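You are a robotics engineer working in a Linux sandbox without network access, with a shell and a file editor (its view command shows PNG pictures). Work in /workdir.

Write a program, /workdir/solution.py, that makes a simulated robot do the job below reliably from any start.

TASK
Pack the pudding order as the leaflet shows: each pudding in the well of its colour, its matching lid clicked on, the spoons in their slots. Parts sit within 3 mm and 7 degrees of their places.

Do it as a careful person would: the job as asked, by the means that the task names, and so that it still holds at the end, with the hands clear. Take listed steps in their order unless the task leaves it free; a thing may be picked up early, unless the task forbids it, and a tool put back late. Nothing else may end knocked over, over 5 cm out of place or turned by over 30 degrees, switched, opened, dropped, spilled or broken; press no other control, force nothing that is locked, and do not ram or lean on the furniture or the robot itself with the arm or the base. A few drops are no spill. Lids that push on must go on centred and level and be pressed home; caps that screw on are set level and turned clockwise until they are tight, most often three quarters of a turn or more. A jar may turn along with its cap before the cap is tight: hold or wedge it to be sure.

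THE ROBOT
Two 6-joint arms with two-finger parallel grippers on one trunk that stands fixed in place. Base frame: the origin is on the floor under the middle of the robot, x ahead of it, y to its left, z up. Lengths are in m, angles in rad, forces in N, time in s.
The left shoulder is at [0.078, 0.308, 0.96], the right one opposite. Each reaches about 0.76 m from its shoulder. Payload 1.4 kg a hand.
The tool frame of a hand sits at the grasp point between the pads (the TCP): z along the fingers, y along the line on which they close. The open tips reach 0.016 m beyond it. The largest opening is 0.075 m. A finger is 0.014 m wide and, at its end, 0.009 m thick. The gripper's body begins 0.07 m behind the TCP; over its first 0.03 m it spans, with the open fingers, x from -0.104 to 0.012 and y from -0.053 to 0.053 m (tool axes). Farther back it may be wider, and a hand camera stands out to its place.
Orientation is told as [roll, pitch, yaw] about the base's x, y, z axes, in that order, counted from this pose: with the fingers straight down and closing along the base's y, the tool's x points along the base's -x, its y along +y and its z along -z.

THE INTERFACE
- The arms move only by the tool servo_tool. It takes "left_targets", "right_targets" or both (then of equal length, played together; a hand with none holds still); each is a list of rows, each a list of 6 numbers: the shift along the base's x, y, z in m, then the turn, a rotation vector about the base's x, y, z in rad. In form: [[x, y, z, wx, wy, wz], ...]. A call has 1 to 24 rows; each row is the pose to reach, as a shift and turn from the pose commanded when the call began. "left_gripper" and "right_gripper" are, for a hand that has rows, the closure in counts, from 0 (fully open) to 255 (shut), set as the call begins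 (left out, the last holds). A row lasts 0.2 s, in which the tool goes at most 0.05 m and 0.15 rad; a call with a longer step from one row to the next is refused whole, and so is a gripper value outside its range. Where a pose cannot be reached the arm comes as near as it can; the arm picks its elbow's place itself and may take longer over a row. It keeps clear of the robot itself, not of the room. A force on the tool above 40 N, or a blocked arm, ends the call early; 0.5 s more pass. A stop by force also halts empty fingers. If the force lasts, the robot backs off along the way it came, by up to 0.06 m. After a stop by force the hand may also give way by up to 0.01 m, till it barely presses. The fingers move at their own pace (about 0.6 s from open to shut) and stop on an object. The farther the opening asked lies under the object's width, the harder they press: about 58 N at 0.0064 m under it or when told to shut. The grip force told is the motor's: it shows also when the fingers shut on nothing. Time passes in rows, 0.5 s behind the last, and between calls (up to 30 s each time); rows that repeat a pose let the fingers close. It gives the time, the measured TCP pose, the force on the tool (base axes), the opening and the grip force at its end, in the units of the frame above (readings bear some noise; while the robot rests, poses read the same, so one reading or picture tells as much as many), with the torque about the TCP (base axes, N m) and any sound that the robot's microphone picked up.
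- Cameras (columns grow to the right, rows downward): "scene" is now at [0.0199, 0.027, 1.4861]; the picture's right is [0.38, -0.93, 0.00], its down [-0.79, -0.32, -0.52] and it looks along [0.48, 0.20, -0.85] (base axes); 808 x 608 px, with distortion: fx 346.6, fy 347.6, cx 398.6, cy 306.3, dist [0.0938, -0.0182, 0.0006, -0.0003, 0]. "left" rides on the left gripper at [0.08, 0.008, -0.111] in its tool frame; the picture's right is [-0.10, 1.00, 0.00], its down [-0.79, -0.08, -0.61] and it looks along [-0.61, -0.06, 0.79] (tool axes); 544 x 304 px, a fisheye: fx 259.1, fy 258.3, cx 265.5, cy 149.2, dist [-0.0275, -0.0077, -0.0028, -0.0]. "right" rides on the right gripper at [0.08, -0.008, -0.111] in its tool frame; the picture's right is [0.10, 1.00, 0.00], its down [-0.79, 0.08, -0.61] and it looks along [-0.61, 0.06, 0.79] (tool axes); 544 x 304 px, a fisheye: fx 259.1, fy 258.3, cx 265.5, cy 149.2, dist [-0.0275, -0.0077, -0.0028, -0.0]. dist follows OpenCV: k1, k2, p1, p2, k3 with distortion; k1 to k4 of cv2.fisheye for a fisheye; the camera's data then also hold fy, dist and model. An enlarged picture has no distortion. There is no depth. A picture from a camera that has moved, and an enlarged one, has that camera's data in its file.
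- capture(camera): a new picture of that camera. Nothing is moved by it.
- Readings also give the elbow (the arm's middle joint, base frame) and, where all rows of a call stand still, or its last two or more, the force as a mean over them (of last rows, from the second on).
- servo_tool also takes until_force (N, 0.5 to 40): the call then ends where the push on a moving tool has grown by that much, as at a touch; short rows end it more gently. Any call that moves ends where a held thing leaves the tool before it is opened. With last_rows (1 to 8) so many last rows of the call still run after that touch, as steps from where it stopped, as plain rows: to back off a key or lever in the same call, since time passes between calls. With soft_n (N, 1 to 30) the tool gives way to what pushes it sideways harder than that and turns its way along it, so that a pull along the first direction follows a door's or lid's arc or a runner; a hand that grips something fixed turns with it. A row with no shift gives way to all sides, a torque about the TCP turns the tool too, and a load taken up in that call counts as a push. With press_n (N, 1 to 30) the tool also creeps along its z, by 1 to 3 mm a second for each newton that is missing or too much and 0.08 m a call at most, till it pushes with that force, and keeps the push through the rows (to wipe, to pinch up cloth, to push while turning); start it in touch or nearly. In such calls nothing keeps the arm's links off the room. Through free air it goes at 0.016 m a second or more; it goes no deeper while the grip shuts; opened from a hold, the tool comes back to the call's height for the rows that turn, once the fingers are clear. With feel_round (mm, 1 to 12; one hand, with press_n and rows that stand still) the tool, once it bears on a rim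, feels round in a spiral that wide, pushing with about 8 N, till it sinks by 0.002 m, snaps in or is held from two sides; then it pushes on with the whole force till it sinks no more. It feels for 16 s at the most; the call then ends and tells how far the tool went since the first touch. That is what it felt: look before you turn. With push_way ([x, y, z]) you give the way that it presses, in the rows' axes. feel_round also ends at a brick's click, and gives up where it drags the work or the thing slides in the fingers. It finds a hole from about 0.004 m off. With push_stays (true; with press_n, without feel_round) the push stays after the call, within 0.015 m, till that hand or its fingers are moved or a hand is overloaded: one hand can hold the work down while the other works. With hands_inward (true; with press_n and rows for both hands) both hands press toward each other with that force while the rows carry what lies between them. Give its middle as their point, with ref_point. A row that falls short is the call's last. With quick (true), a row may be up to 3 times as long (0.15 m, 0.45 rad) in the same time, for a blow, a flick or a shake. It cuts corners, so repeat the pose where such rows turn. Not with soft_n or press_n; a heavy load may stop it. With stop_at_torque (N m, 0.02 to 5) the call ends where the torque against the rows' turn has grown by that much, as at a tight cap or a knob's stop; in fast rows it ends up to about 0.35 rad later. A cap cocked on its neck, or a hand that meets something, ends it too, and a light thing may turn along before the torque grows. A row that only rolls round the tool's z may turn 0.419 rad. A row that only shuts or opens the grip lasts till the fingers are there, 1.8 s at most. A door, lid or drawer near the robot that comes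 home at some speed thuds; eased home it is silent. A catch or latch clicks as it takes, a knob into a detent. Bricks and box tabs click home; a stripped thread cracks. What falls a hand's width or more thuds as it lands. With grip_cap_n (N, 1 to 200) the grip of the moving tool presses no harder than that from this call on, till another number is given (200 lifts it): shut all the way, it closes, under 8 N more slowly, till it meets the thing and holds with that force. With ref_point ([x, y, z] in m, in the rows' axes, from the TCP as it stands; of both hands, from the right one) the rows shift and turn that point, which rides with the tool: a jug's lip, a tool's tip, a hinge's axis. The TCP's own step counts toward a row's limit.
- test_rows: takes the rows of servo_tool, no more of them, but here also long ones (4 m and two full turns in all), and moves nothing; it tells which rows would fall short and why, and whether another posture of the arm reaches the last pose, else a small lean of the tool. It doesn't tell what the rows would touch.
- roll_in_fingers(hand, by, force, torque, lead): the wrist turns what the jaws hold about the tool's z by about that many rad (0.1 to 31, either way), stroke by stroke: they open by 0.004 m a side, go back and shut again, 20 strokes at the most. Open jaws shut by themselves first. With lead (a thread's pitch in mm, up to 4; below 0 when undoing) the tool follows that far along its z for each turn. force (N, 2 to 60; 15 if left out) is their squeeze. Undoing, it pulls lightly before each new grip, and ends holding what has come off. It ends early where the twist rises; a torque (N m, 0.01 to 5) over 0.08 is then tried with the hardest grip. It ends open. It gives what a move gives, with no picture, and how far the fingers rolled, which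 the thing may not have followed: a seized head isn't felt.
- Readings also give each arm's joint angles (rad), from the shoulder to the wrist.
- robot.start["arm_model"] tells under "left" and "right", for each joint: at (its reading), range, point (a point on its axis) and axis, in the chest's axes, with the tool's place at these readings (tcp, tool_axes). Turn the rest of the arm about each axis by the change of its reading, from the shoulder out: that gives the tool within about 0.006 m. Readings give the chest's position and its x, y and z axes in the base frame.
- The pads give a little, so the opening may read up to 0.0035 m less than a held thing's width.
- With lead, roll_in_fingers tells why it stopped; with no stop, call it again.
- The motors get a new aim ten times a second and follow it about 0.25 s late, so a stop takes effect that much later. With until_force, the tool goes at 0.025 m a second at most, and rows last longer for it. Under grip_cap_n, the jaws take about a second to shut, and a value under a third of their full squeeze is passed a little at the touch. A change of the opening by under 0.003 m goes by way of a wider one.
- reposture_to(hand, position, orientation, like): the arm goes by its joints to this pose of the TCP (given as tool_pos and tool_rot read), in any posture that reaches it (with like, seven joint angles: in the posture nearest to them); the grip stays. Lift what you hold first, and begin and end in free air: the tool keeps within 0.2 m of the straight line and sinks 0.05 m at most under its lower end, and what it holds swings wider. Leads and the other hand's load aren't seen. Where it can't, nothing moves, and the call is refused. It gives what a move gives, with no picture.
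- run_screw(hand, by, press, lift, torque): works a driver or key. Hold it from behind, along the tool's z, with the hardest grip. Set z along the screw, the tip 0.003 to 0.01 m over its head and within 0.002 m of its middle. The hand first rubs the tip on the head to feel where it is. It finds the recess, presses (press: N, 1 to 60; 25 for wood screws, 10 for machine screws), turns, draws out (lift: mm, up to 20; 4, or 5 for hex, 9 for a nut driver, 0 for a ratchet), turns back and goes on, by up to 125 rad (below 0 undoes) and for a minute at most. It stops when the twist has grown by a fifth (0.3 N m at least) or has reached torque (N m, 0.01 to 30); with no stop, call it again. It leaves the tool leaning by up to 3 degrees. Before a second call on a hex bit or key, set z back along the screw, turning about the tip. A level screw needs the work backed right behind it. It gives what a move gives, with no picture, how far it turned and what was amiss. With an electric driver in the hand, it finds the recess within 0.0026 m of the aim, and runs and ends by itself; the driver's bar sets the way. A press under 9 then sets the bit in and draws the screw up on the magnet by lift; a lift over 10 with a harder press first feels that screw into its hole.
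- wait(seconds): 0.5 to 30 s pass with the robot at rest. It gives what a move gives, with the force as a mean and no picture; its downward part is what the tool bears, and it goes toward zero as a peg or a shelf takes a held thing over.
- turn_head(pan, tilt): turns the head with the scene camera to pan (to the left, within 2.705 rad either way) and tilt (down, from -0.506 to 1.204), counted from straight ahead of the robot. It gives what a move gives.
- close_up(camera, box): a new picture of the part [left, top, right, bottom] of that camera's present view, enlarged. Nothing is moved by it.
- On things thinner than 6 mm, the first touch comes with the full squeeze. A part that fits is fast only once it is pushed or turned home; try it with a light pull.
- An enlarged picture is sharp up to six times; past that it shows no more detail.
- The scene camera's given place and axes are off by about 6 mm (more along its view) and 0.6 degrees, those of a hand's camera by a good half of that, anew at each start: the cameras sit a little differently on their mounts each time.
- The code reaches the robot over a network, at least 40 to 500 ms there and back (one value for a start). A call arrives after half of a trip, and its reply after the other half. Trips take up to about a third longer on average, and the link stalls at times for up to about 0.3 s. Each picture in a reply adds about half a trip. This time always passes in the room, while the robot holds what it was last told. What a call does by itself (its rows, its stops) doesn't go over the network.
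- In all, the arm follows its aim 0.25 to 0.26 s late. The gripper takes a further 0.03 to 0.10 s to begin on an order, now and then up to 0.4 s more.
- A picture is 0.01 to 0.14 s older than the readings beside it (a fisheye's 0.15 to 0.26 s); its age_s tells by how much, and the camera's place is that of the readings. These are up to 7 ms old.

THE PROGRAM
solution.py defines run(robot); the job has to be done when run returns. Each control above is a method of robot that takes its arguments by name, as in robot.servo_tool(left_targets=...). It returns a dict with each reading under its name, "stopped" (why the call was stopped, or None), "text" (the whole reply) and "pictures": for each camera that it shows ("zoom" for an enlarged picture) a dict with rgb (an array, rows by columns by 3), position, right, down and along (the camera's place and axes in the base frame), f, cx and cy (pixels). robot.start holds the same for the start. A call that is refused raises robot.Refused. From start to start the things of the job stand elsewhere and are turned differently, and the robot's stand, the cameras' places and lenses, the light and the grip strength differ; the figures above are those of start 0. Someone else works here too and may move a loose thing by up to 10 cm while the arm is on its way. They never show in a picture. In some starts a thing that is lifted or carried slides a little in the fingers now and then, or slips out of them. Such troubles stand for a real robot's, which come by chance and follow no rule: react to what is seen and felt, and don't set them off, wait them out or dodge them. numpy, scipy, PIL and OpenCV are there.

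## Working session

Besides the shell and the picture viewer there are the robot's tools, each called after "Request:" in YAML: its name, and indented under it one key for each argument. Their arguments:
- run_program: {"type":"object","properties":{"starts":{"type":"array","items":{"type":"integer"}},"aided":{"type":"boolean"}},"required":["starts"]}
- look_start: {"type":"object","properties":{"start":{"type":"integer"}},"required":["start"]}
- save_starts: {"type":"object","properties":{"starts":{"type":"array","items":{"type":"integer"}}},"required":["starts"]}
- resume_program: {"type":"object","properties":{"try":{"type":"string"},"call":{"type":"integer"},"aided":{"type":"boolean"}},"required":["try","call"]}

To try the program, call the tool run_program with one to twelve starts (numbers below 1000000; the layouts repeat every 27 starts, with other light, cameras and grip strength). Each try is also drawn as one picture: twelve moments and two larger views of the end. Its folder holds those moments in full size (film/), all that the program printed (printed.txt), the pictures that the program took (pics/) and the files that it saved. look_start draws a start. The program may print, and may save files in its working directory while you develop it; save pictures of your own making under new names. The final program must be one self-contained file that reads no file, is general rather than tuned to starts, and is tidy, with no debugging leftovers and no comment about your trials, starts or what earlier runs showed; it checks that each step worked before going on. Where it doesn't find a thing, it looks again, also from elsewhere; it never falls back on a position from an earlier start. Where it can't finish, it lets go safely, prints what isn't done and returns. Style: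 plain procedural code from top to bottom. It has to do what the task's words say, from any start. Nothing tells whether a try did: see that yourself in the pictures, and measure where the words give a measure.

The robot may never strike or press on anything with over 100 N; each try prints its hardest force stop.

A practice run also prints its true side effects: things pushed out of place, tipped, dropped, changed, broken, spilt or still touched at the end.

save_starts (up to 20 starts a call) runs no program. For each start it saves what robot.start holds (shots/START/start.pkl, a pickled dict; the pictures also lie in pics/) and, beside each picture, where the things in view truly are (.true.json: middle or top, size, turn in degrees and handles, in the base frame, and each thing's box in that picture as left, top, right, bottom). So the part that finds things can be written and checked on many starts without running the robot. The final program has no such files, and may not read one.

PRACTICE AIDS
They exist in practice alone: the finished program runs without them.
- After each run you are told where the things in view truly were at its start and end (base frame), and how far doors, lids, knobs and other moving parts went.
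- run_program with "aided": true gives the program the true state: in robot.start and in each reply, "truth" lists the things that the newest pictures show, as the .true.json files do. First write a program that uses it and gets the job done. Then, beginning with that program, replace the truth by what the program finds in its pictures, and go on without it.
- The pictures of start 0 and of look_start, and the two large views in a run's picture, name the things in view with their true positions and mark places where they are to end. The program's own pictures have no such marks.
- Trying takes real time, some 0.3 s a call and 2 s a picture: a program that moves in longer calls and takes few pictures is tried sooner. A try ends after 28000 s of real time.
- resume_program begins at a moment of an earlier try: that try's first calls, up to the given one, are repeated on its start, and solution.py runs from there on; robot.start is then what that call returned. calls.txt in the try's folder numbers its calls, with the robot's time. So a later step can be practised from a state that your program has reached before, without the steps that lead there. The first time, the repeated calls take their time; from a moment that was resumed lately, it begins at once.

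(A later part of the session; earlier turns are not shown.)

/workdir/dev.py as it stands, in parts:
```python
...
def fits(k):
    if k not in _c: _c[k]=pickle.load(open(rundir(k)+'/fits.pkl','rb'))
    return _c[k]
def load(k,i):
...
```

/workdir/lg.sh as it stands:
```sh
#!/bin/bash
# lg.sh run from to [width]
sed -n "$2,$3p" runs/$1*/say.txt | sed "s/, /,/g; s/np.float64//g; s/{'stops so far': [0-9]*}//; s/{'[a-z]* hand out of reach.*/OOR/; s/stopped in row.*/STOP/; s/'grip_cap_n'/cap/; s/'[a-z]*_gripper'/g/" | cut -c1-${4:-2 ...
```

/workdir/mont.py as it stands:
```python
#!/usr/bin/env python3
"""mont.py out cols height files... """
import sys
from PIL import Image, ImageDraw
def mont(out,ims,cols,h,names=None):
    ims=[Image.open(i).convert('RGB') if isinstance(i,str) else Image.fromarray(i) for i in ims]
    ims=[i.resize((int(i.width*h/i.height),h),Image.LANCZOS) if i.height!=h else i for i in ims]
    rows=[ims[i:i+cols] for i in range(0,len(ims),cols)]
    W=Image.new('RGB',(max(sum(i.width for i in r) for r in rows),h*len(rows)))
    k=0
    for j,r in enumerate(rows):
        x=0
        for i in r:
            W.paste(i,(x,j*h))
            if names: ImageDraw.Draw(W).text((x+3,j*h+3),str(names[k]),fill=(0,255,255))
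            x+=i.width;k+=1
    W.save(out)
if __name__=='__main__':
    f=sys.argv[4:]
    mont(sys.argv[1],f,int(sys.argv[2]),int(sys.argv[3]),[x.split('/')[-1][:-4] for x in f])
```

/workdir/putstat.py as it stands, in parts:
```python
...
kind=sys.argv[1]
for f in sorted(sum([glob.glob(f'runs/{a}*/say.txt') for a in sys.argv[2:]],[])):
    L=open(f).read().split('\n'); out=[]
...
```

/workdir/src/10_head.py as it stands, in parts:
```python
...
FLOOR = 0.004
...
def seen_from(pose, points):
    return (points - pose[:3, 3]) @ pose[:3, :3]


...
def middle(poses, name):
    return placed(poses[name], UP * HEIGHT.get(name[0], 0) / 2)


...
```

```bash
cd /workdir; ./lg.sh 034_start140 84 195 215 | grep -v "SURVEY" | cut -c1-215
```

```text
[84 214]   servo r 21 cmd [-377.3,-430.7,70.5] [-21.3,-3.9,14.9] miss [2.5,0.9,3.7] [0.5,-0.4,0.3] F [0.6,1.9,0.5] w 15.2 0.1   
[85 215]   servo r 2 cmd [-22.1,-10.3,2.1] [-1.0,-0.4,0.7] miss [0.4,0.2,0.5] [0.1,0.2,-0.1] F [0.0,-2.9,0.6] w 15.2 0.0   
[88 231]   servo l 21 cmd [271.4,-456.6,-20.7] [0.6,-2.2,-113.5] miss [1.1,0.5,1.0] [0.4,0.1,0.5] F [-2.1,2.6,-1.5] w 75.3 0.0 {g: 0}  
[90 232] MOUNT fit89 left [77.9,6.7,-109.4] l/fi('l=1.00 l/fi('l=1.00
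[92 234] LOOK fit90 l None ok hand [-3.6,-6.9,-0.5] [0.8,-4.1,3.6] bias [-3.6,-6.9,-0.5] [0.8,-4.1,3.6]  fix [0.95] l/cuman=0.91 l/liber=1.00 l/sp0=0.93 l/sp1=0.96
[92 234]  SEAT spoon:2 stand:0 [0.0,0.2,0.1] 0.2 False
[93 243]   servo l 21 cmd [-252.2,445.8,22.2] [-5.3,3.4,108.1] miss [-0.7,-0.9,-1.9] [-0.2,-0.3,-0.7] F [0.9,1.2,0.4] w 75.3 0.0   
[94 244]   servo l 1 cmd [-4.5,1.3,0.3] [-0.1,-0.0,1.4] miss [-0.8,-1.0,0.4] [-0.3,0.2,0.0] F [1.0,-0.3,-0.7] w 75.3 0.1   
[96 244] PICK spoon:2 l 45 0.022 spin -0.3 cost 0.0 stand:0 [557.8,250.2,748.1] real 936
[97 268]   servo l 20 cmd [426.6,-238.0,-71.4] [27.1,-34.7,-71.3] miss [-0.2,0.9,3.6] [0.4,-0.2,0.3] F [2.0,0.5,1.7] w 43.8 0.0 {g: 105}  
[100 270] LOOK fit92 l spoon:2 ok hand [-1.6,-1.5,2.0] [-0.5,-0.1,-0.3] bias [-5.9,-1.6,8.4] [-0.6,-2.8,4.3]  target [0.1,0.1,0.4] [0.1,-0.3,-0.3] fix [0.84,0.84] l/cumat=0.99 l/cuman=0.85 l/sp2=1.00 l/sp3=1.00 s/cu
[101 274]   servo l 8 cmd [1.7,0.2,-48.5] [0.3,0.0,-0.5] miss [0.5,-0.6,0.0] [-0.4,0.1,-0.1] F [-2.2,0.8,0.7] w 43.8 0.1   
[101 274]  homed [-0.5,0.6,-2.0] in 0
[102 277]   servo l 1 cmd [0.0,0.0,0.0] [0.0,0.0,0.0] miss [0.6,0.3,-1.2] [0.1,-0.2,-0.3] F [-0.5,0.0,1.0] w 21.1 15.4 {cap: 18,g: 255}  
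[103 278]   servo l 3 cmd [0.1,0.0,20.0] [0.0,0.0,0.0] miss [-2.4,0.5,-6.1] [0.1,0.6,0.1] F [-2.7,0.2,-0.9] w 21.1 15.2   
[104 279]   servo l 4 cmd [2.4,-0.5,36.8] [-0.1,-0.6,-0.1] miss [0.4,-0.7,1.3] [0.0,-0.0,-0.1] F [3.6,-0.2,-0.9] w 21.1 15.1   
[104 279] PUT spoon:2 l 45 0.022 spin 0.1 cost 0.1 slot:0
[105 283]   servo l 16 cmd [-44.6,-174.9,2.8] [0.9,1.0,1.2] miss [0.5,0.2,5.6] [-0.4,-0.5,-0.3] F [-3.2,2.5,-0.3] w 21.1 14.9   
[108 284] LOOK fit93 l slot:0 ok hand [-0.9,0.5,-1.0] [-0.0,0.0,-0.4] bias [-5.7,-5.4,7.6] [-1.7,-3.2,3.8]  target [0.0,0.0,0.0] [0.0,0.0,0.0] inhand [-2.0,1.9,1.1] [-1.1,-1.3,1.0] fix [0.96,0.92] l/cuman=0.73 l/sp0
[109 289]   servo l 4 cmd [-0.1,-0.8,-19.0] [-1.1,2.0,0.6] miss [-0.1,-0.2,-0.9] [0.5,-0.1,0.2] F [2.7,-1.5,0.4] w 21.1 15.1   
[109 289]  homed [0.1,-0.6,-2.1] in 0
[112 290] LOOK fit94 l slot:0 ok hand [-0.5,-1.2,0.4] [0.1,-0.1,-0.0] bias [-5.9,-6.6,7.6] [-1.4,-3.4,3.8]  target [0.0,0.0,0.0] [0.0,0.0,0.0] inhand [2.3,-0.0,-1.9] [-0.0,2.8,-0.0] fix [0.98,0.88] l/cuman=0.71 l/sp
[113 294]   servo l 2 cmd [0.5,0.9,-1.7] [-0.4,-1.5,-0.1] miss [-1.5,0.1,-5.3] [0.1,0.9,0.1] F [1.2,-0.9,0.0] w 21.1 15.1   
[114 295]   servo l 2 cmd [1.1,0.2,3.8] [-0.2,-1.1,-0.1] miss [1.2,-1.0,-0.6] [-0.0,0.1,0.1] F [1.5,-0.6,-0.1] w 21.1 15.3   
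[115 296]   servo l 2 cmd [-0.9,0.9,1.0] [-0.0,-0.5,-0.1] miss [-0.1,0.1,0.7] [-0.0,-0.1,-0.1] F [0.5,-0.6,1.1] w 21.1 15.1   
[115 296]  homed [-0.1,0.1,-0.5] in 3
[118 297] LOOK fit95 l slot:0 ok hand [-0.3,0.5,-0.2] [-0.0,0.0,-0.0] bias [-6.5,-5.9,7.8] [-1.7,-3.3,3.7]  target [0.0,0.0,0.0] [0.0,0.0,0.0] inhand [-2.3,0.1,2.0] [-0.1,-2.3,0.1] fix [0.98,0.89] l/cuman=0.77 l/sp0
[119 301]   servo l 2 cmd [-0.3,-0.3,-0.3] [-0.1,1.2,-0.0] miss [0.0,0.7,1.9] [0.0,-0.7,-0.1] F [-1.0,0.5,-0.1] w 21.1 15.1   
[120 302]   servo l 2 cmd [0.0,-0.6,-1.5] [-0.1,0.9,0.1] miss [0.7,-1.4,2.9] [-0.0,-0.3,-0.3] F [-2.6,1.5,-0.7] w 21.1 15.0   
[121 303]   servo l 2 cmd [-0.4,1.1,-2.6] [-0.0,0.5,0.2] miss [0.9,0.6,1.5] [-0.1,-0.0,0.2] F [-0.3,-0.3,0.5] w 21.1 14.6   
[122 304]   servo l 2 cmd [-0.8,-0.3,-1.6] [0.0,0.2,-0.0] miss [0.4,-0.2,0.1] [-0.0,-0.1,0.0] F [0.0,0.1,1.1] w 21.1 15.7   
[122 304]  homed [-0.8,0.3,-0.5] in 4
[125 305] LOOK fit96 l slot:0 ok hand [0.4,-0.1,0.0] [0.0,-0.1,0.1] bias [-5.8,-6.1,7.5] [-1.5,-3.4,3.8]  target [0.0,0.0,0.0] [0.0,0.0,0.0] inhand [2.7,-0.1,-2.4] [0.1,3.3,-0.1] fix [0.98,0.88] l/cuman=0.75 l/sp0=0
[126 308]   servo l 2 cmd [-0.9,0.2,-0.4] [0.1,-1.8,0.0] miss [-1.9,1.7,-6.8] [0.2,1.4,0.1] F [1.0,-0.5,-0.5] w 21.1 15.1   
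[127 310]   servo l 2 cmd [1.3,-1.4,5.3] [-0.1,-1.6,-0.1] miss [0.3,0.8,-0.8] [-0.2,-0.1,0.2] F [0.5,-1.3,-0.4] w 21.1 15.3   
[128 310]   servo l 2 cmd [-0.3,-0.9,1.3] [0.1,-0.5,-0.2] miss [0.0,-0.1,0.3] [0.2,0.1,0.3] F [0.5,0.2,-0.1] w 21.1 14.4   
[128 310]  homed [0.4,-0.3,0.0] in 3
[131 312] LOOK fit97 l slot:0 ok hand [0.4,1.4,0.0] [0.0,0.0,0.1] bias [-5.8,-4.7,8.0] [-1.7,-3.4,3.9]  target [0.0,0.0,0.0] [0.0,0.0,0.0] inhand [-2.7,0.1,2.5] [-0.1,-3.5,0.0] fix [0.98,0.87] l/cuman=0.78 l/sp0=0.9
[132 315]   servo l 2 cmd [-0.2,-1.3,0.1] [-0.1,1.8,-0.4] miss [0.1,-2.1,4.3] [-0.3,-0.9,-0.4] F [1.3,-0.3,-0.1] w 21.1 15.0   
[133 316]   servo l 2 cmd [0.0,1.6,-3.3] [0.1,1.2,0.1] miss [0.5,-0.4,1.7] [0.1,-0.0,-0.1] F [-0.5,0.3,1.0] w 21.1 15.3   
[134 317]   servo l 2 cmd [-0.2,0.6,-1.8] [-0.0,0.5,0.1] miss [0.4,-0.1,1.3] [-0.1,-0.4,-0.2] F [0.4,0.9,0.4] w 21.1 14.8   
[135 318]   servo l 2 cmd [-0.3,0.2,-1.4] [0.0,0.5,0.2] miss [-0.4,0.3,-1.7] [-0.1,0.4,0.2] F [-1.4,0.4,-0.7] w 21.1 15.5   
[135 318]  homed [0.6,-0.1,1.5] in 4
[138 320] LOOK fit98 l slot:0 ok hand [-0.8,-1.7,0.0] [-0.0,-0.0,-0.2] bias [-6.2,-6.4,7.4] [-1.5,-3.4,3.7]  target [0.0,0.0,0.0] [0.0,0.0,0.0] inhand [0.1,0.1,-0.2] [-0.0,0.2,-0.0] fix [0.99,0.89] l/cuman=0.73 l/sp
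[139 323]   servo l 2 cmd [1.1,1.2,1.1] [0.1,-0.1,0.1] miss [-0.4,-0.4,-1.4] [-0.2,0.1,-0.0] F [-1.0,1.6,-0.4] w 21.1 14.5   
[140 324]   servo l 2 cmd [0.5,0.5,1.4] [0.1,-0.1,0.1] miss [-0.5,-0.3,-0.4] [0.2,0.1,-0.1] F [-0.5,-0.2,0.5] w 21.1 15.0   
[140 324]  homed [0.9,0.3,0.7] in 2
[143 326] LOOK fit99 l slot:0 ok hand [0.4,0.0,-0.0] [-0.0,0.1,0.1] bias [-5.7,-6.4,7.4] [-1.5,-3.3,3.8]  target [0.0,0.0,0.0] [0.0,0.0,0.0] inhand [0.0,0.0,-0.1] [-0.0,0.0,-0.0] fix [0.98,0.9] l/cuman=0.73 l/sp0=0.
[144 330]   servo l 2 cmd [0.0,0.0,-11.0] [0.0,0.0,0.0] miss [1.8,0.0,2.9] [-0.0,-0.1,0.0] F [-0.4,-0.8,0.7] w 21.1 14.8   
[145 331]   servo l 2 cmd [-0.0,0.0,-8.1] [0.0,0.0,0.0] miss [-0.5,-0.6,0.2] [0.0,0.0,0.0] F [0.1,0.0,0.3] w 21.1 14.8   
[146 332]   servo l 2 cmd [-0.4,0.5,-7.9] [0.0,0.0,0.0] miss [0.3,0.5,0.2] [0.0,-0.0,0.0] F [0.1,0.5,1.3] w 21.1 14.7   
[147 333]   servo l 2 cmd [-0.3,-0.1,-7.7] [0.0,0.0,0.0] miss [-0.8,-0.2,0.5] [-0.0,0.0,-0.0] F [0.8,-0.7,0.5] w 21.1 14.7   
[148 334]   servo l 2 cmd [0.2,0.1,-7.2] [0.0,0.0,0.0] miss [2.4,-0.4,4.6] [-0.3,-0.7,0.0] F [-0.3,0.1,2.6] w 21.1 15.3   
[149 335]   servo l 2 cmd [0.0,0.0,8.4] [0.0,0.0,0.0] miss [-0.8,0.6,-7.7] [0.3,0.4,-0.0] F [-0.9,0.2,0.0] w 21.1 14.7   
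[150 336]   servo l 1 cmd [0.0,0.0,0.0] [0.0,0.0,0.0] miss [0.1,0.0,-0.3] [-0.2,0.1,-0.0] F [0.1,0.0,-0.1] w 33.5 0.2 {cap: 200,g: 139}  
[151 338]   servo l 5 cmd [-0.0,0.0,50.0] [0.0,0.0,0.0] miss [-3.0,2.1,-4.6] [0.3,0.7,-0.0] F [2.2,-0.8,-0.4] w 33.5 0.0   
[154 339] LOOK fit100 l spoon:2 ok hand [-0.6,0.4,-0.3] [0.1,0.0,0.1] bias [-6.3,-6.0,7.1] [-1.4,-3.3,3.9]  target [0.2,0.5,0.3] [-0.1,-0.4,0.1] fix [0.89,0.92] l/cuman=0.86 l/sp0=0.91 l/sp2=0.95 s/cuman=0.11 s/sp0=
[154 339]  SEAT spoon:2 slot:0 [-0.1,0.6,0.3] 0.6 True
[155 346]   servo l 21 cmd [-340.4,397.7,64.2] [-21.2,31.5,66.4] miss [2.0,-1.6,3.7] [0.6,-0.3,0.6] F [0.3,1.1,0.2] w 33.5 0.0   
[156 347]   servo l 3 cmd [-42.3,12.2,4.6] [-3.0,0.8,6.2] miss [-0.5,0.1,0.8] [0.0,-0.2,0.2] F [-0.1,-1.7,-0.5] w 33.5 0.1   
[158 347] PICK spoon:3 l 40 0.003 spin -89.7 cost 4.1 stand:1 [557.6,190.0,748.1] real 1214
[159 366]   servo l 21 cmd [342.2,-231.3,-50.1] [5.1,-39.1,-126.8] miss [-1.7,3.7,0.7] [0.3,0.4,-0.0] F [0.4,-0.2,-0.7] w 24.9 0.0 {g: 170}  
[160 369]   servo l 10 cmd [90.5,-60.7,-20.7] [-8.6,-3.3,-32.3] miss [4.5,-0.3,7.2] [0.3,-0.9,-0.3] F [1.4,0.3,1.9] w 24.9 0.1   
[163 370] LOOK fit102 l spoon:3 ok hand [-1.8,1.5,-0.3] [0.7,0.1,0.3] bias [-9.4,2.3,-2.9] [3.1,-0.9,2.6]  target [-0.4,-0.1,0.2] [0.1,0.1,-0.3] fix [0.94,0.88] l/cumat=0.94 l/cuman=0.80 l/sp2=0.98 l/sp3=0.97 s/cuma
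[164 374]   servo l 3 cmd [0.2,-5.4,-17.0] [-1.0,0.8,-0.4] miss [-2.4,0.4,-6.2] [0.3,0.9,-0.1] F [-6.6,0.2,0.2] w 24.9 0.1   
[165 375]   servo l 2 cmd [2.0,-0.3,5.1] [-0.2,-0.5,0.1] miss [-1.8,-0.2,-5.5] [-0.1,0.6,0.0] F [-1.6,-0.5,0.5] w 24.9 0.0   
[166 376]   servo l 2 cmd [1.8,0.1,5.4] [-0.0,-0.6,0.0] miss [2.2,-0.1,4.3] [-0.0,-0.7,0.1] F [0.6,0.7,0.5] w 24.9 0.1   
[166 376]  homed [-1.8,0.1,-3.1] in 2
[167 377]   servo l 2 cmd [-1.2,0.1,-9.9] [-0.0,0.1,-0.0] miss [-2.4,0.2,-4.8] [0.0,0.6,0.0] F [-5.6,-0.9,-0.8] w 24.9 0.1   
[167 377]  homed [1.8,-0.2,0.7] in 1
[168 378]   servo l 2 cmd [1.4,-0.1,-9.0] [-0.0,-0.3,-0.0] miss [2.1,-0.4,7.3] [-0.0,-0.8,0.0] F [-2.0,-0.8,-0.1] w 24.9 0.2   
[169 379]   servo l 2 cmd [-1.4,0.3,-7.8] [-0.0,0.3,-0.0] miss [-0.4,-0.2,-1.5] [0.0,-0.1,-0.0] F [-2.4,-0.5,-1.0] w 24.9 0.1   
[169 379]  homed [-0.0,0.3,-0.4] in 2
[172 380] LOOK fit103 l spoon:3 ok hand [1.2,-0.2,0.6] [-0.1,-0.0,-0.1] bias [-8.1,2.0,-2.5] [3.0,-0.8,2.5]  target [-0.0,-0.1,-0.1] [-0.1,-0.0,-0.1] fix [0.86,0.89] l/cuman=0.75 l/sp3=0.98 s/cumat=0.99 s/cuman=0.95
[173 384]   servo l 2 cmd [-1.0,0.4,-9.9] [-0.0,0.2,0.0] miss [0.2,-0.2,0.6] [0.0,-0.2,0.0] F [6.7,0.1,0.2] w 24.9 0.0   
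[174 385]   servo l 2 cmd [-0.5,0.2,-3.1] [-0.0,0.2,-0.0] miss [-0.4,-1.0,0.2] [-0.3,0.7,-0.1] F [-2.3,-0.9,0.5] w 24.9 0.0   
[174 385]  homed [0.4,1.1,-0.8] in 2
[175 388]   servo l 1 cmd [0.0,0.0,0.0] [0.0,0.0,0.0] miss [0.6,-0.4,0.7] [-0.0,-0.3,-0.0] F [7.2,1.3,0.7] w 1.4 19.2 {cap: 18,g: 255}  
[176 389]   servo l 3 cmd [0.1,-0.0,20.0] [-0.0,-0.0,-0.0] miss [0.3,0.0,-8.7] [0.0,0.3,-0.0] F [-1.2,0.6,-0.7] w 1.5 19.4   
[177 390]   servo l 3 cmd [-0.3,-0.0,19.9] [-0.0,-0.3,0.0] miss [1.1,0.4,9.2] [-0.0,-0.9,0.1] F [3.7,0.3,-0.8] w 1.5 19.5   
[177 390] PUT spoon:3 l 40 0.003 spin -90.0 cost 2.2 slot:1
[178 394]   servo l 16 cmd [-45.3,-154.6,10.7] [1.5,1.9,-0.4] miss [1.4,-0.9,8.1] [-0.6,-0.2,0.0] F [0.4,0.3,1.3] w 1.5 19.9   
[181 395] LOOK fit106 l slot:1 ok hand [0.7,1.3,-0.5] [0.4,-0.0,0.3] bias [-5.8,-1.1,-0.8] [2.2,-1.6,3.3]  target [0.0,0.0,0.0] [0.0,0.0,0.0] inhand [0.9,-0.7,0.0] [0.2,0.1,-0.5] fix [0.93,0.96] l/cuman=0.95 l/liber
[182 406]   servo l 4 cmd [-2.2,-0.9,-21.1] [0.0,-0.2,-0.5] miss [-1.6,0.8,-7.1] [0.3,0.9,0.3] F [2.1,0.2,1.0] w 1.5 19.2   
[183 407]   servo l 2 cmd [1.5,-0.7,3.4] [-0.2,-0.5,-0.2] miss [-0.6,0.3,-3.3] [0.3,0.1,-0.2] F [3.1,-0.6,-0.3] w 1.5 19.8   
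[184 408]   servo l 2 cmd [0.7,-0.4,3.3] [-0.2,-0.3,0.0] miss [-0.4,0.2,-2.9] [0.1,0.1,-0.1] F [3.4,0.1,0.1] w 1.5 19.3   
[185 409]   servo l 2 cmd [0.4,-0.2,3.0] [-0.2,-0.2,0.1] miss [-0.9,0.8,-3.2] [0.3,0.4,0.0] F [-0.3,-0.3,0.4] w 1.5 20.0   
[186 410]   servo l 2 cmd [0.9,-0.8,3.2] [-0.2,-0.3,0.0] miss [0.1,-0.1,0.9] [0.1,0.0,-0.1] F [-0.7,-0.1,-1.1] w 1.5 19.6   
[186 410]  homed [0.2,-0.2,-0.2] in 4
[189 411] LOOK fit107 l slot:1 ok hand [-0.2,-0.0,-0.5] [0.1,0.1,-0.0] bias [-5.9,-1.2,-1.4] [2.3,-1.5,3.3]  target [0.0,0.0,0.0] [0.0,0.0,0.0] inhand [-0.1,-0.2,0.0] [0.1,-0.1,-0.3] fix [0.94,0.98] l/cuman=0.89 l/l
[190 416]   servo l 2 cmd [0.0,-0.0,-11.0] [0.0,0.0,0.0] miss [1.8,-1.5,8.3] [-0.3,-0.6,0.0] F [2.6,-0.8,0.1] w 1.5 19.8   
[191 417]   servo l 2 cmd [0.0,0.0,8.3] [0.0,0.0,0.0] miss [-1.2,1.8,-6.2] [0.2,0.5,0.1] F [-1.9,0.9,-0.9] w 1.5 20.1   
[192 418]   servo l 3 cmd [0.1,-0.0,21.8] [0.0,0.0,0.0] miss [0.9,-0.6,-1.8] [-0.0,-0.1,-0.0] F [4.2,-0.8,-0.6] w 1.5 19.9   
[195 419] LOOK fit108 l slot:1 ok hand [-0.2,-0.2,0.1] [-0.0,0.1,-0.1] bias [-6.1,-1.4,-1.3] [2.3,-1.5,3.2]  target [0.0,0.0,0.0] [0.0,0.0,0.0] inhand [-0.0,0.0,-0.1] [-0.1,0.1,0.1] fix [0.93,0.97] l/cuman=0.93 l/li
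[196 424]   servo l 3 cmd [-1.4,0.8,-16.2] [-0.2,-0.3,0.0] miss [-0.5,-0.4,1.5] [0.0,-0.2,-0.1] F [3.0,-1.0,0.3] w 1.5 19.5   
[197 425]   servo l 2 cmd [0.4,0.3,-3.6] [-0.0,0.1,0.0] miss [0.4,-0.0,2.6] [-0.1,-0.2,0.0] F [0.8,-0.4,0.0] w 1.5 19.3   
[198 426]   servo l 2 cmd [-0.3,0.1,-2.8] [0.1,0.2,-0.0] miss [0.7,0.2,0.6] [0.1,0.0,0.1] F [-1.0,0.0,-0.6] w 1.5 20.4   
[198 426]  homed [-0.9,-0.2,-1.3] in 2
[201 427] LOOK fit109 l slot:1 ok hand [-0.4,-0.8,0.3] [-0.0,-0.1,-0.1] bias [-6.5,-2.2,-0.9] [2.2,-1.5,3.1]  target [0.0,0.0,0.0] [0.0,0.0,0.0] inhand [0.0,-0.0,0.1] [0.0,-0.0,-0.1] fix [0.94,0.97] l/cuman=0.95 l/l
[202 431]   servo l 2 cmd [-0.0,-0.0,-11.0] [0.0,0.0,0.0] miss [0.8,-0.5,2.4] [-0.1,-0.2,-0.0] F [-1.9,0.6,1.3] w 1.5 19.6   
[203 432]   servo l 2 cmd [-0.0,0.0,-8.6] [0.0,0.0,0.0] miss [-1.5,-0.4,-0.9] [0.1,0.3,0.1] F [-5.1,2.1,-1.0] w 1.5 19.5   
[204 434]   servo l 2 cmd [0.1,0.2,-9.5] [0.0,0.0,0.0] miss [0.1,0.4,1.2] [-0.1,-0.2,-0.0] F [0.1,0.0,0.7] w 1.5 20.2   
[205 435]   servo l 2 cmd [-0.1,-0.0,-8.3] [0.0,0.0,0.0] miss [0.3,0.2,-0.0] [0.1,0.2,-0.0] F [-2.1,0.9,1.0] w 1.5 19.2   
[206 436]   servo l 2 cmd [-0.1,-0.2,-8.3] [0.0,0.0,0.0] miss [-0.2,-0.9,8.2] [-0.2,-0.2,0.2] F [2.4,0.1,4.7] w 1.6 20.1   
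[207 437]   servo l 2 cmd [0.0,0.0,10.9] [0.0,0.0,0.0] miss [0.3,0.4,-10.7] [0.0,0.0,0.0] F [-4.8,0.8,-0.1] w 1.6 19.9   
[208 438]   servo l 1 cmd [0.0,0.0,0.0] [0.0,0.0,0.0] miss [-0.5,-0.1,0.3] [-0.1,0.1,-0.3] F [-0.1,-0.4,0.3] w 14.8 0.0 {cap: 200,g: 204}  
[209 439]   servo l 5 cmd [0.1,-0.1,50.0] [-0.0,-0.0,-0.0] miss [-0.9,1.0,-8.7] [0.3,0.8,0.1] F [-0.7,-0.4,0.2] w 14.8 0.1   
[212 440] LOOK fit110 l spoon:3 ok hand [-0.7,0.5,-0.5] [0.0,0.0,0.2] bias [-7.2,-1.7,-1.6] [2.3,-1.5,3.3]  target [0.0,0.4,0.7] [3.2,-0.2,0.0] fix [0.96,0.98] l/liber=0.95 l/sp0=0.85 l/sp1=1.00 l/sp2=0.98 l/sp3=1.0
[212 440]  SEAT spoon:3 slot:1 [-0.2,-2.3,0.6] 3.1 True
```

```bash
cd /workdir; export OMP_NUM_THREADS=1 OPENBLAS_NUM_THREADS=1; cat > tmp/sp_end.py <<'E'
import sys; sys.path.insert(0,'.')
from dev import *
import re
for d in sorted(sum([glob.glob(f'runs/{a}*') for a in sys.argv[1:]],[])):
    F=pickle.load(open(d+'/fits.pkl','rb')); S=[r for r in F if len(r['views'])==2 and r['views'][0]['camera'][1]=='scene']
    o=[]
    for k in range(4):
        n=('spoon',k); h=S[-1]['holder'].get(n); seq=[]
        for r in S:
            if r['holder'].get(n)==h and n in r['out']:
                P=r['out']; seq.append(1000*(seen_from(P[h],middle(P,n))-[0,0,FLOOR+0.0475]))
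        seq=np.array(seq); o.append(f"s{h[1]} {seq[0][:2].round(1).tolist()}>{seq[-1].round(1).tolist()} sd{seq[:,:2].std(0).max():.1f}")
    print(d[5:],' | '.join(o).replace(', ',','))
E
python3 tmp/sp_end.py 033 034
```

```text
033_start111 s0 [0.7,0.4]>[0.9,0.6,0.1] sd0.1 | s2 [0.2,-0.6]>[0.5,-0.4,0.0] sd0.1 | s3 [-1.4,-0.7]>[-1.3,-0.6,0.0] sd0.1 | s1 [0.7,0.2]>[0.2,0.4,-0.2] sd0.2
033_start115 s3 [-0.0,-0.3]>[2.6,-0.9,0.4] sd1.2 | s2 [0.8,0.9]>[1.2,0.4,0.4] sd0.2 | s0 [-0.9,-0.6]>[0.7,-0.4,0.1] sd0.5 | s1 [-0.1,-0.4]>[0.4,-0.2,-0.0] sd0.2
033_start127 s1 [0.8,-0.0]>[1.1,0.2,0.1] sd0.1 | s0 [-1.6,-0.8]>[-1.5,-0.2,0.0] sd0.2 | s2 [0.5,-0.6]>[0.6,-0.5,0.1] sd0.1 | s3 [-1.4,-0.1]>[-1.6,0.3,-0.1] sd0.1
033_start128 s2 [2.4,-0.7]>[0.2,-0.9,0.1] sd0.5 | s0 [1.0,-0.5]>[0.0,-0.6,0.4] sd0.3 | s1 [0.3,-0.7]>[0.5,-0.6,0.1] sd0.1 | s3 [-1.0,-0.9]>[-1.4,-0.8,0.1] sd0.2
033_start129 s0 [-0.3,-1.2]>[0.8,-0.3,0.4] sd0.3 | s1 [0.4,-0.3]>[-0.1,-0.4,0.3] sd0.4 | s2 [0.6,-0.8]>[0.1,-0.2,0.5] sd0.3 | s3 [0.8,0.1]>[-0.0,0.4,0.4] sd0.4
033_start130 s2 [0.0,-0.7]>[0.1,-0.4,0.3] sd0.1 | s1 [1.3,0.4]>[0.3,0.6,0.7] sd0.3 | s3 [0.5,0.3]>[0.9,0.6,0.3] sd0.1 | s0 [1.7,-0.7]>[1.5,-0.8,0.7] sd0.2
033_start131 s3 [-0.0,0.3]>[0.1,0.5,0.3] sd0.1 | s2 [-0.1,-0.2]>[0.1,0.0,0.2] sd0.1 | s0 [0.6,0.3]>[1.4,0.3,0.1] sd0.2 | s1 [0.3,0.2]>[0.7,0.1,0.2] sd0.2
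033_start132 s2 [-1.3,-0.6]>[-1.3,-0.7,0.4] sd0.2 | s3 [-0.2,-0.7]>[0.4,-0.8,0.4] sd0.1 | s0 [-0.2,0.0]>[0.2,0.1,0.4] sd0.1 | s1 [1.6,0.4]>[0.6,0.3,0.3] sd0.4
033_start133 s2 [-1.4,-0.1]>[-0.7,-0.1,0.2] sd0.2 | s3 [-0.1,-0.2]>[0.4,-0.2,0.4] sd0.2 | s0 [-0.7,-0.2]>[1.1,-0.1,0.7] sd0.5 | s1 [0.0,0.6]>[0.8,0.7,0.3] sd0.2
033_start134 s3 [-0.2,0.0]>[0.6,-0.4,0.4] sd0.2 | s2 [-0.2,-0.6]>[0.7,-0.8,0.2] sd0.3 | s0 [-0.1,0.6]>[0.4,0.6,0.3] sd0.1 | s1 [0.7,0.4]>[1.2,0.3,0.4] sd0.2
033_start203 s3 [-1.3,0.4]>[-0.8,0.4,-0.3] sd0.1 | s2 [0.9,0.1]>[-1.3,0.1,-0.2] sd1.3 | s1 [-1.2,0.1]>[-1.3,0.3,-0.0] sd0.2 | s0 [-0.8,-0.3]>[0.4,-0.4,0.3] sd1.1
033_start228 s2 [0.7,-0.3]>[-0.1,-0.5,0.2] sd0.2 | s3 [0.1,0.2]>[0.1,0.5,0.1] sd0.2 | s1 [0.7,0.1]>[0.8,0.3,0.0] sd0.1 | s0 [0.6,-0.3]>[0.8,-0.2,0.1] sd0.1
034_start135 s0 [0.9,-0.8]>[1.2,-0.6,0.5] sd0.1 | s2 [-1.0,-0.4]>[-1.3,-0.7,0.2] sd0.2 | s3 [0.8,-0.0]>[1.1,-0.0,0.3] sd0.1 | s1 [0.8,0.2]>[1.5,0.4,0.1] sd0.2
034_start136 s2 [1.0,-0.2]>[1.2,-0.4,0.7] sd0.1 | s0 [0.2,0.0]>[0.3,-0.0,0.3] sd0.1 | s1 [0.8,0.3]>[0.8,0.5,-0.2] sd0.2 | s3 [0.7,0.9]>[0.9,-0.8,0.2] sd0.7
034_start137 s2 [0.0,-0.6]>[0.7,-0.6,0.1] sd0.2 | s3 [-1.7,-0.6]>[-1.0,-0.8,0.3] sd0.2 | s0 [0.1,-0.0]>[0.4,0.0,0.4] sd0.1 | s1 [0.8,0.5]>[1.4,0.4,0.3] sd0.2
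034_start139 s0 [0.6,-0.2]>[1.1,-0.2,0.3] sd0.1 | s2 [0.9,0.0]>[1.4,-0.1,0.1] sd0.1 | s3 [1.0,0.0]>[1.3,0.0,0.3] sd0.1 | s1 [0.8,0.2]>[0.7,0.2,0.2] sd0.1
034_start140 s2 [0.6,-0.2]>[1.3,-0.4,0.2] sd0.2 | s3 [0.3,0.1]>[1.1,-0.2,0.6] sd0.2 | s0 [0.1,0.6]>[0.4,0.6,0.3] sd0.1 | s1 [-0.1,-2.3]>[0.6,-2.3,0.3] sd0.2
034_start141 s1 [0.9,0.5]>[1.3,0.6,0.2] sd0.1 | s0 [0.8,0.2]>[1.1,0.3,0.2] sd0.1 | s2 [-1.2,0.1]>[-1.4,0.2,0.3] sd0.1 | s3 [1.7,-0.1]>[2.5,0.1,0.3] sd0.2
034_start143 s1 [0.1,-0.9]>[0.5,-0.3,0.4] sd0.2 | s2 [1.0,-0.4]>[1.1,-0.2,0.4] sd0.1 | s3 [0.8,-0.9]>[1.2,0.2,0.1] sd0.4 | s0 [0.5,-0.7]>[0.6,0.2,0.3] sd0.3
034_start144 s2 [1.7,-0.6]>[0.6,-0.6,0.9] sd0.5 | s3 [0.9,0.6]>[1.2,0.5,0.2] sd0.1 | s1 [-1.5,0.3]>[-1.3,0.2,0.4] sd0.1 | s0 [2.1,0.4]>[1.7,-0.1,0.7] sd0.2
034_start145 s0 [0.9,-0.3]>[0.7,-0.4,0.4] sd0.1 | s1 [-1.7,-0.4]>[-1.5,-0.7,0.5] sd0.1 | s2 [-0.3,0.7]>[0.4,0.3,0.3] sd0.2 | s3 [0.7,-0.2]>[0.7,-0.3,0.5] sd0.1
034_start150 s0 [-1.0,-0.7]>[-1.6,-0.8,0.2] sd0.3 | s1 [-0.2,-0.0]>[0.5,-0.0,0.5] sd0.2 | s2 [1.6,0.5]>[0.8,0.4,0.4] sd0.3 | s3 [-0.4,-0.1]>[0.4,0.2,0.4] sd0.3
034_start151 s3 [0.8,0.3]>[1.3,0.3,0.4] sd0.1 | s2 [0.3,-0.7]>[0.2,-0.6,0.4] sd0.2 | s1 [0.8,0.2]>[1.2,0.1,0.3] sd0.1 | s0 [-1.8,-0.4]>[-1.2,-0.3,0.2] sd0.2
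034_start153 s0 [-0.3,0.4]>[0.3,0.4,0.1] sd0.2 | s2 [-1.0,0.2]>[-1.1,0.4,0.1] sd0.1 | s3 [0.6,-0.3]>[0.8,0.0,0.3] sd0.1 | s1 [0.8,-0.7]>[0.7,-0.5,0.0] sd0.1
```

```bash
cd /workdir; ls; wc -l src/*.py; cat build.sh; cat src/10_head.py
```

```text
__pycache__
anab.py
anab2.py
anab3.py
anab4.py
anab5.py
build.sh
bundle.py
colstat.py
dbg.py
dev.py
exp.py
exp_off.py
fit_carrier.py
fit_parts.py
fit_parts2.py
geofit.py
h.sh
harness.py
kin.py
lag.py
lag2.py
lag3.py
lg.sh
liftstat.py
meas.py
mk.sh
mont.py
old
pics
putstat.py
reach.py
runs
seg.sh
shots
show.py
solution.py
spstat.py
src
start0
sub.py
tmp
tsurvey.py
xlib.py
  164 src/10_head.py
  136 src/20_shapes.py
  259 src/30_see.py
  125 src/35_arm.py
  254 src/40_find.py
  263 src/50_plan.py
  125 src/60_move.py
  322 src/70_job.py
 1648 total
#!/bin/bash
# build.sh [final]
if [ "$1" = final ]; then cat src/*.py > solution.py; else cat src/*.py dbg.py $1 > solution.py; fi
python3 -m py_compile solution.py && wc -l solution.py
"""Pack the pudding order in the leaflet's order: spoons, back puddings, front puddings, lids.

Every part is located by fitting a model of its edges to close-up pictures. The same fits tell how far
each hand truly is from its readings, so all goals are worked out as true poses (4x4 matrices in the
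base frame) and turned into readings only when an arm moves. Things are named by pairs such as
("cup", "mango"), and world["poses"] holds the pose of each thing whose place is known.
"""
import collections
import functools
import itertools

import cv2
import numpy as np
from scipy.spatial.transform import Rotation

# The kit, in metres. A part's frame has its origin in the middle of its foot and z up. The carrier's x points
# from the wells to the spoon slots. The board's frame is that of the carrier as it is first found.
BOARD_Z, DECK_Z = 0.748, 0.895
BOARD_X, BOARD_Y = (-0.155, 0.265), (-0.38, 0.38)
LEAFLET_X, SHELF_X, SHELF_Z = 0.30, 0.20, 1.243
FLOOR = 0.004
WELLS = {"matcha": (0.0255, 0.046), "mango": (0.0255, -0.046), "cocoa": (-0.0625, -0.046), "berry": (-0.0625, 0.046)}
SLOTS = [(0.0873, y) for y in (0.06, 0.02, -0.02, -0.06)]
STANDS = [(0.13, y) for y in (0.24, 0.18, -0.18, -0.24)]
HEIGHT = {"cup": 0.060, "lid": 0.014, "spoon": 0.095, "well": 0.028, "slot": 0.032, "stand": 0.028, "plate": 0.009}
LID_SEAT = 0.053
BOARD_PULL = 0.043
PARTS, ROUND = ("spoon", "cup", "lid"), ("cup", "lid")
CARRIER = ("plate", "well", "slot")
PLATE, BOARD = ("plate", "carrier"), ("board", "kit")
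HOME = {"spoon": "slot", "cup": "well", "lid": "cup"}
ORDER = [("spoon", number) for number in range(4)] + [(kind, flavour) for kind in ("cup", "lid") for flavour in WELLS]

# Solid shapes as stacks of rounded blocks: half length, half width, corner radius, bore, bottom, top.
BLOCKS = {"cup": [(0, 0, 0.023, 0, 0, 0.02), (0, 0, 0.025, 0, 0.02, 0.045), (0, 0, 0.027, 0, 0.045, 0.06)],
          "lid": [(0, 0, 0.03, 0, 0, 0.014)],
          "spoon": [(0, 0.003, 0.0015, 0, 0, 0.066), (0, 0.0095, 0.0015, 0, 0.066, 0.095)],
          "well": [(0, 0, 0.033, 0.0228, 0, 0.015), (0, 0, 0.031, 0.0228, 0.015, 0.028)],
          "slot": [(0.0035, 0.0068, 0.003, 0, 0, 0.032)],
          "stand": [(0.0045, 0.0078, 0.003, 0, 0, 0.028)],
          "plate": [(0.115, 0.103, 0, 0, 0, 0.009)],
          "deck": [(0.16, 0.43, 0, 0, 0, DECK_Z)],
          "base": [(0, 0, 0.08, 0, -0.1, 0.045)]}

# Colours as the logarithm of red, green and blue over those of the board.
COLOURS = {("cup", "matcha"): (-0.52, -0.30, -0.97), ("cup", "mango"): (0.06, -0.16, -1.22),
           ("cup", "berry"): (-0.08, -0.49, -0.33), ("cup", "cocoa"): (-0.55, -0.91, -1.16),
           ("lid", "matcha"): (-0.84, -0.35, -1.01), ("lid", "mango"): (0.09, -0.10, -1.09),
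           ("lid", "berry"): (0.10, -0.61, -0.26), ("lid", "cocoa"): (-0.70, -0.98, -1.08),
           ("well", "matcha"): (-1.03, -0.69, -1.15), ("well", "mango"): (-0.22, -0.40, -1.25),
           ("well", "berry"): (-0.37, -1.00, -0.72), ("well", "cocoa"): (-1.01, -1.24, -1.34),
           PLATE: (-0.19, -0.28, -0.44)}

# The arm: link lengths, the wrist's place in the tool frame, the joints' ranges and how far off they may read.
ARMS = ("left", "right")
ARM_BASE = {"left": np.array([0.06, 0.3, 0.96]), "right": np.array([0.06, -0.3, 0.96])}
SHOULDER_OUT, UPPER_ARM, FOREARM, WRIST_LINK = 0.02, 0.264, 0.2522, 0.074
WRIST_IN_TOOL, CAMERA_IN_TOOL = np.array([-0.044, 0.0, -0.166]), np.array([0.08, 0.0, -0.111])
JOINT_LOW = np.array([-2.5, -1.536, 0.035, -1.536, -1.536, -2.059])
JOINT_HIGH = np.array([2.5, 2.059, 3.054, 1.536, 1.536, 2.059])
JOINT_DOUBT = np.array([0.008, 0.011, 0.017, 0.047, 0.028, 0.035])
RESTING_PLACE = np.array([0.25, 0.0, 0.01])
FULL_OPENING, EMPTY_OPENING = 0.075, 0.0009
LIGHT_GRIP, FULL_GRIP = 18, 200
POINTING_DOWN = np.diag([-1.0, 1.0, -1.0])
UP = np.array([0.0, 0.0, 1.0])


# ---------------------------------------------------------------- poses

def turn(vector):
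    return Rotation.from_rotvec(vector).as_matrix()


def turn_vector(matrix):
    return Rotation.from_matrix(matrix).as_rotvec()


def length(vectors):
    return np.linalg.norm(vectors, axis=-1)


def unit(vectors):
    return vectors / (length(vectors)[..., None] + 1e-12)


def wrapped(angle):
    return (angle + np.pi) % (2 * np.pi) - np.pi


def pose_of(position=(0, 0, 0), axes=np.eye(3)):
    pose = np.eye(4)
    pose[:3, :3], pose[:3, 3] = axes, position
    return pose


def squared_up(pose):
    return pose_of(pose[:3, 3], turn(turn_vector(pose[:3, :3])))


def spin(angle):
    return pose_of(axes=turn(UP * angle))


def inverse(pose):
    return pose_of(-pose[:3, 3] @ pose[:3, :3], pose[:3, :3].T)


def placed(pose, points):
    return np.asarray(points) @ pose[:3, :3].T + pose[:3, 3]


def seen_from(pose, points):
    return (points - pose[:3, 3]) @ pose[:3, :3]


def shifted(poses, shift):
    poses = poses.copy()
    poses[..., :3, 3] += shift
    return poses


def nudged(poses, twists):
    """The poses after a shift and a turn about their own origins, both in base axes."""
    poses = shifted(poses, twists[..., :3])
    poses[..., :3, :3] = turn(twists[..., 3:]) @ poses[..., :3, :3]
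    return poses


def twist_between(start, end):
    return np.r_[end[:3, 3] - start[:3, 3], turn_vector(end[:3, :3] @ start[:3, :3].T)]


def heading(pose):
    return np.arctan2(-pose[0, 1], pose[1, 1])


def lean(pose):
    return np.arccos(np.clip(pose[2, 2], -1, 1))


def tool_axes(yaw, tilt):
    """Fingers down, then tilted forward about the line on which they close, then turned about the vertical."""
    return turn(UP * yaw) @ turn([0, -tilt, 0]) @ POINTING_DOWN


def named(poses, *kinds):
    return [name for name in poses if name[0] in kinds]


def middle(poses, name):
    return placed(poses[name], UP * HEIGHT.get(name[0], 0) / 2)


def site_in(poses, holder):
    """A site is a pose for a part and what holds it there; None stands for the board."""
    height = {"stand": 0.0, "slot": FLOOR, "well": FLOOR, "cup": LID_SEAT}[holder[0]]
    return {"pose": poses[holder] @ pose_of(UP * height), "holder": holder}


def site_on_board(place):
    return {"pose": pose_of([*place[:2], BOARD_Z]), "holder": None}
```

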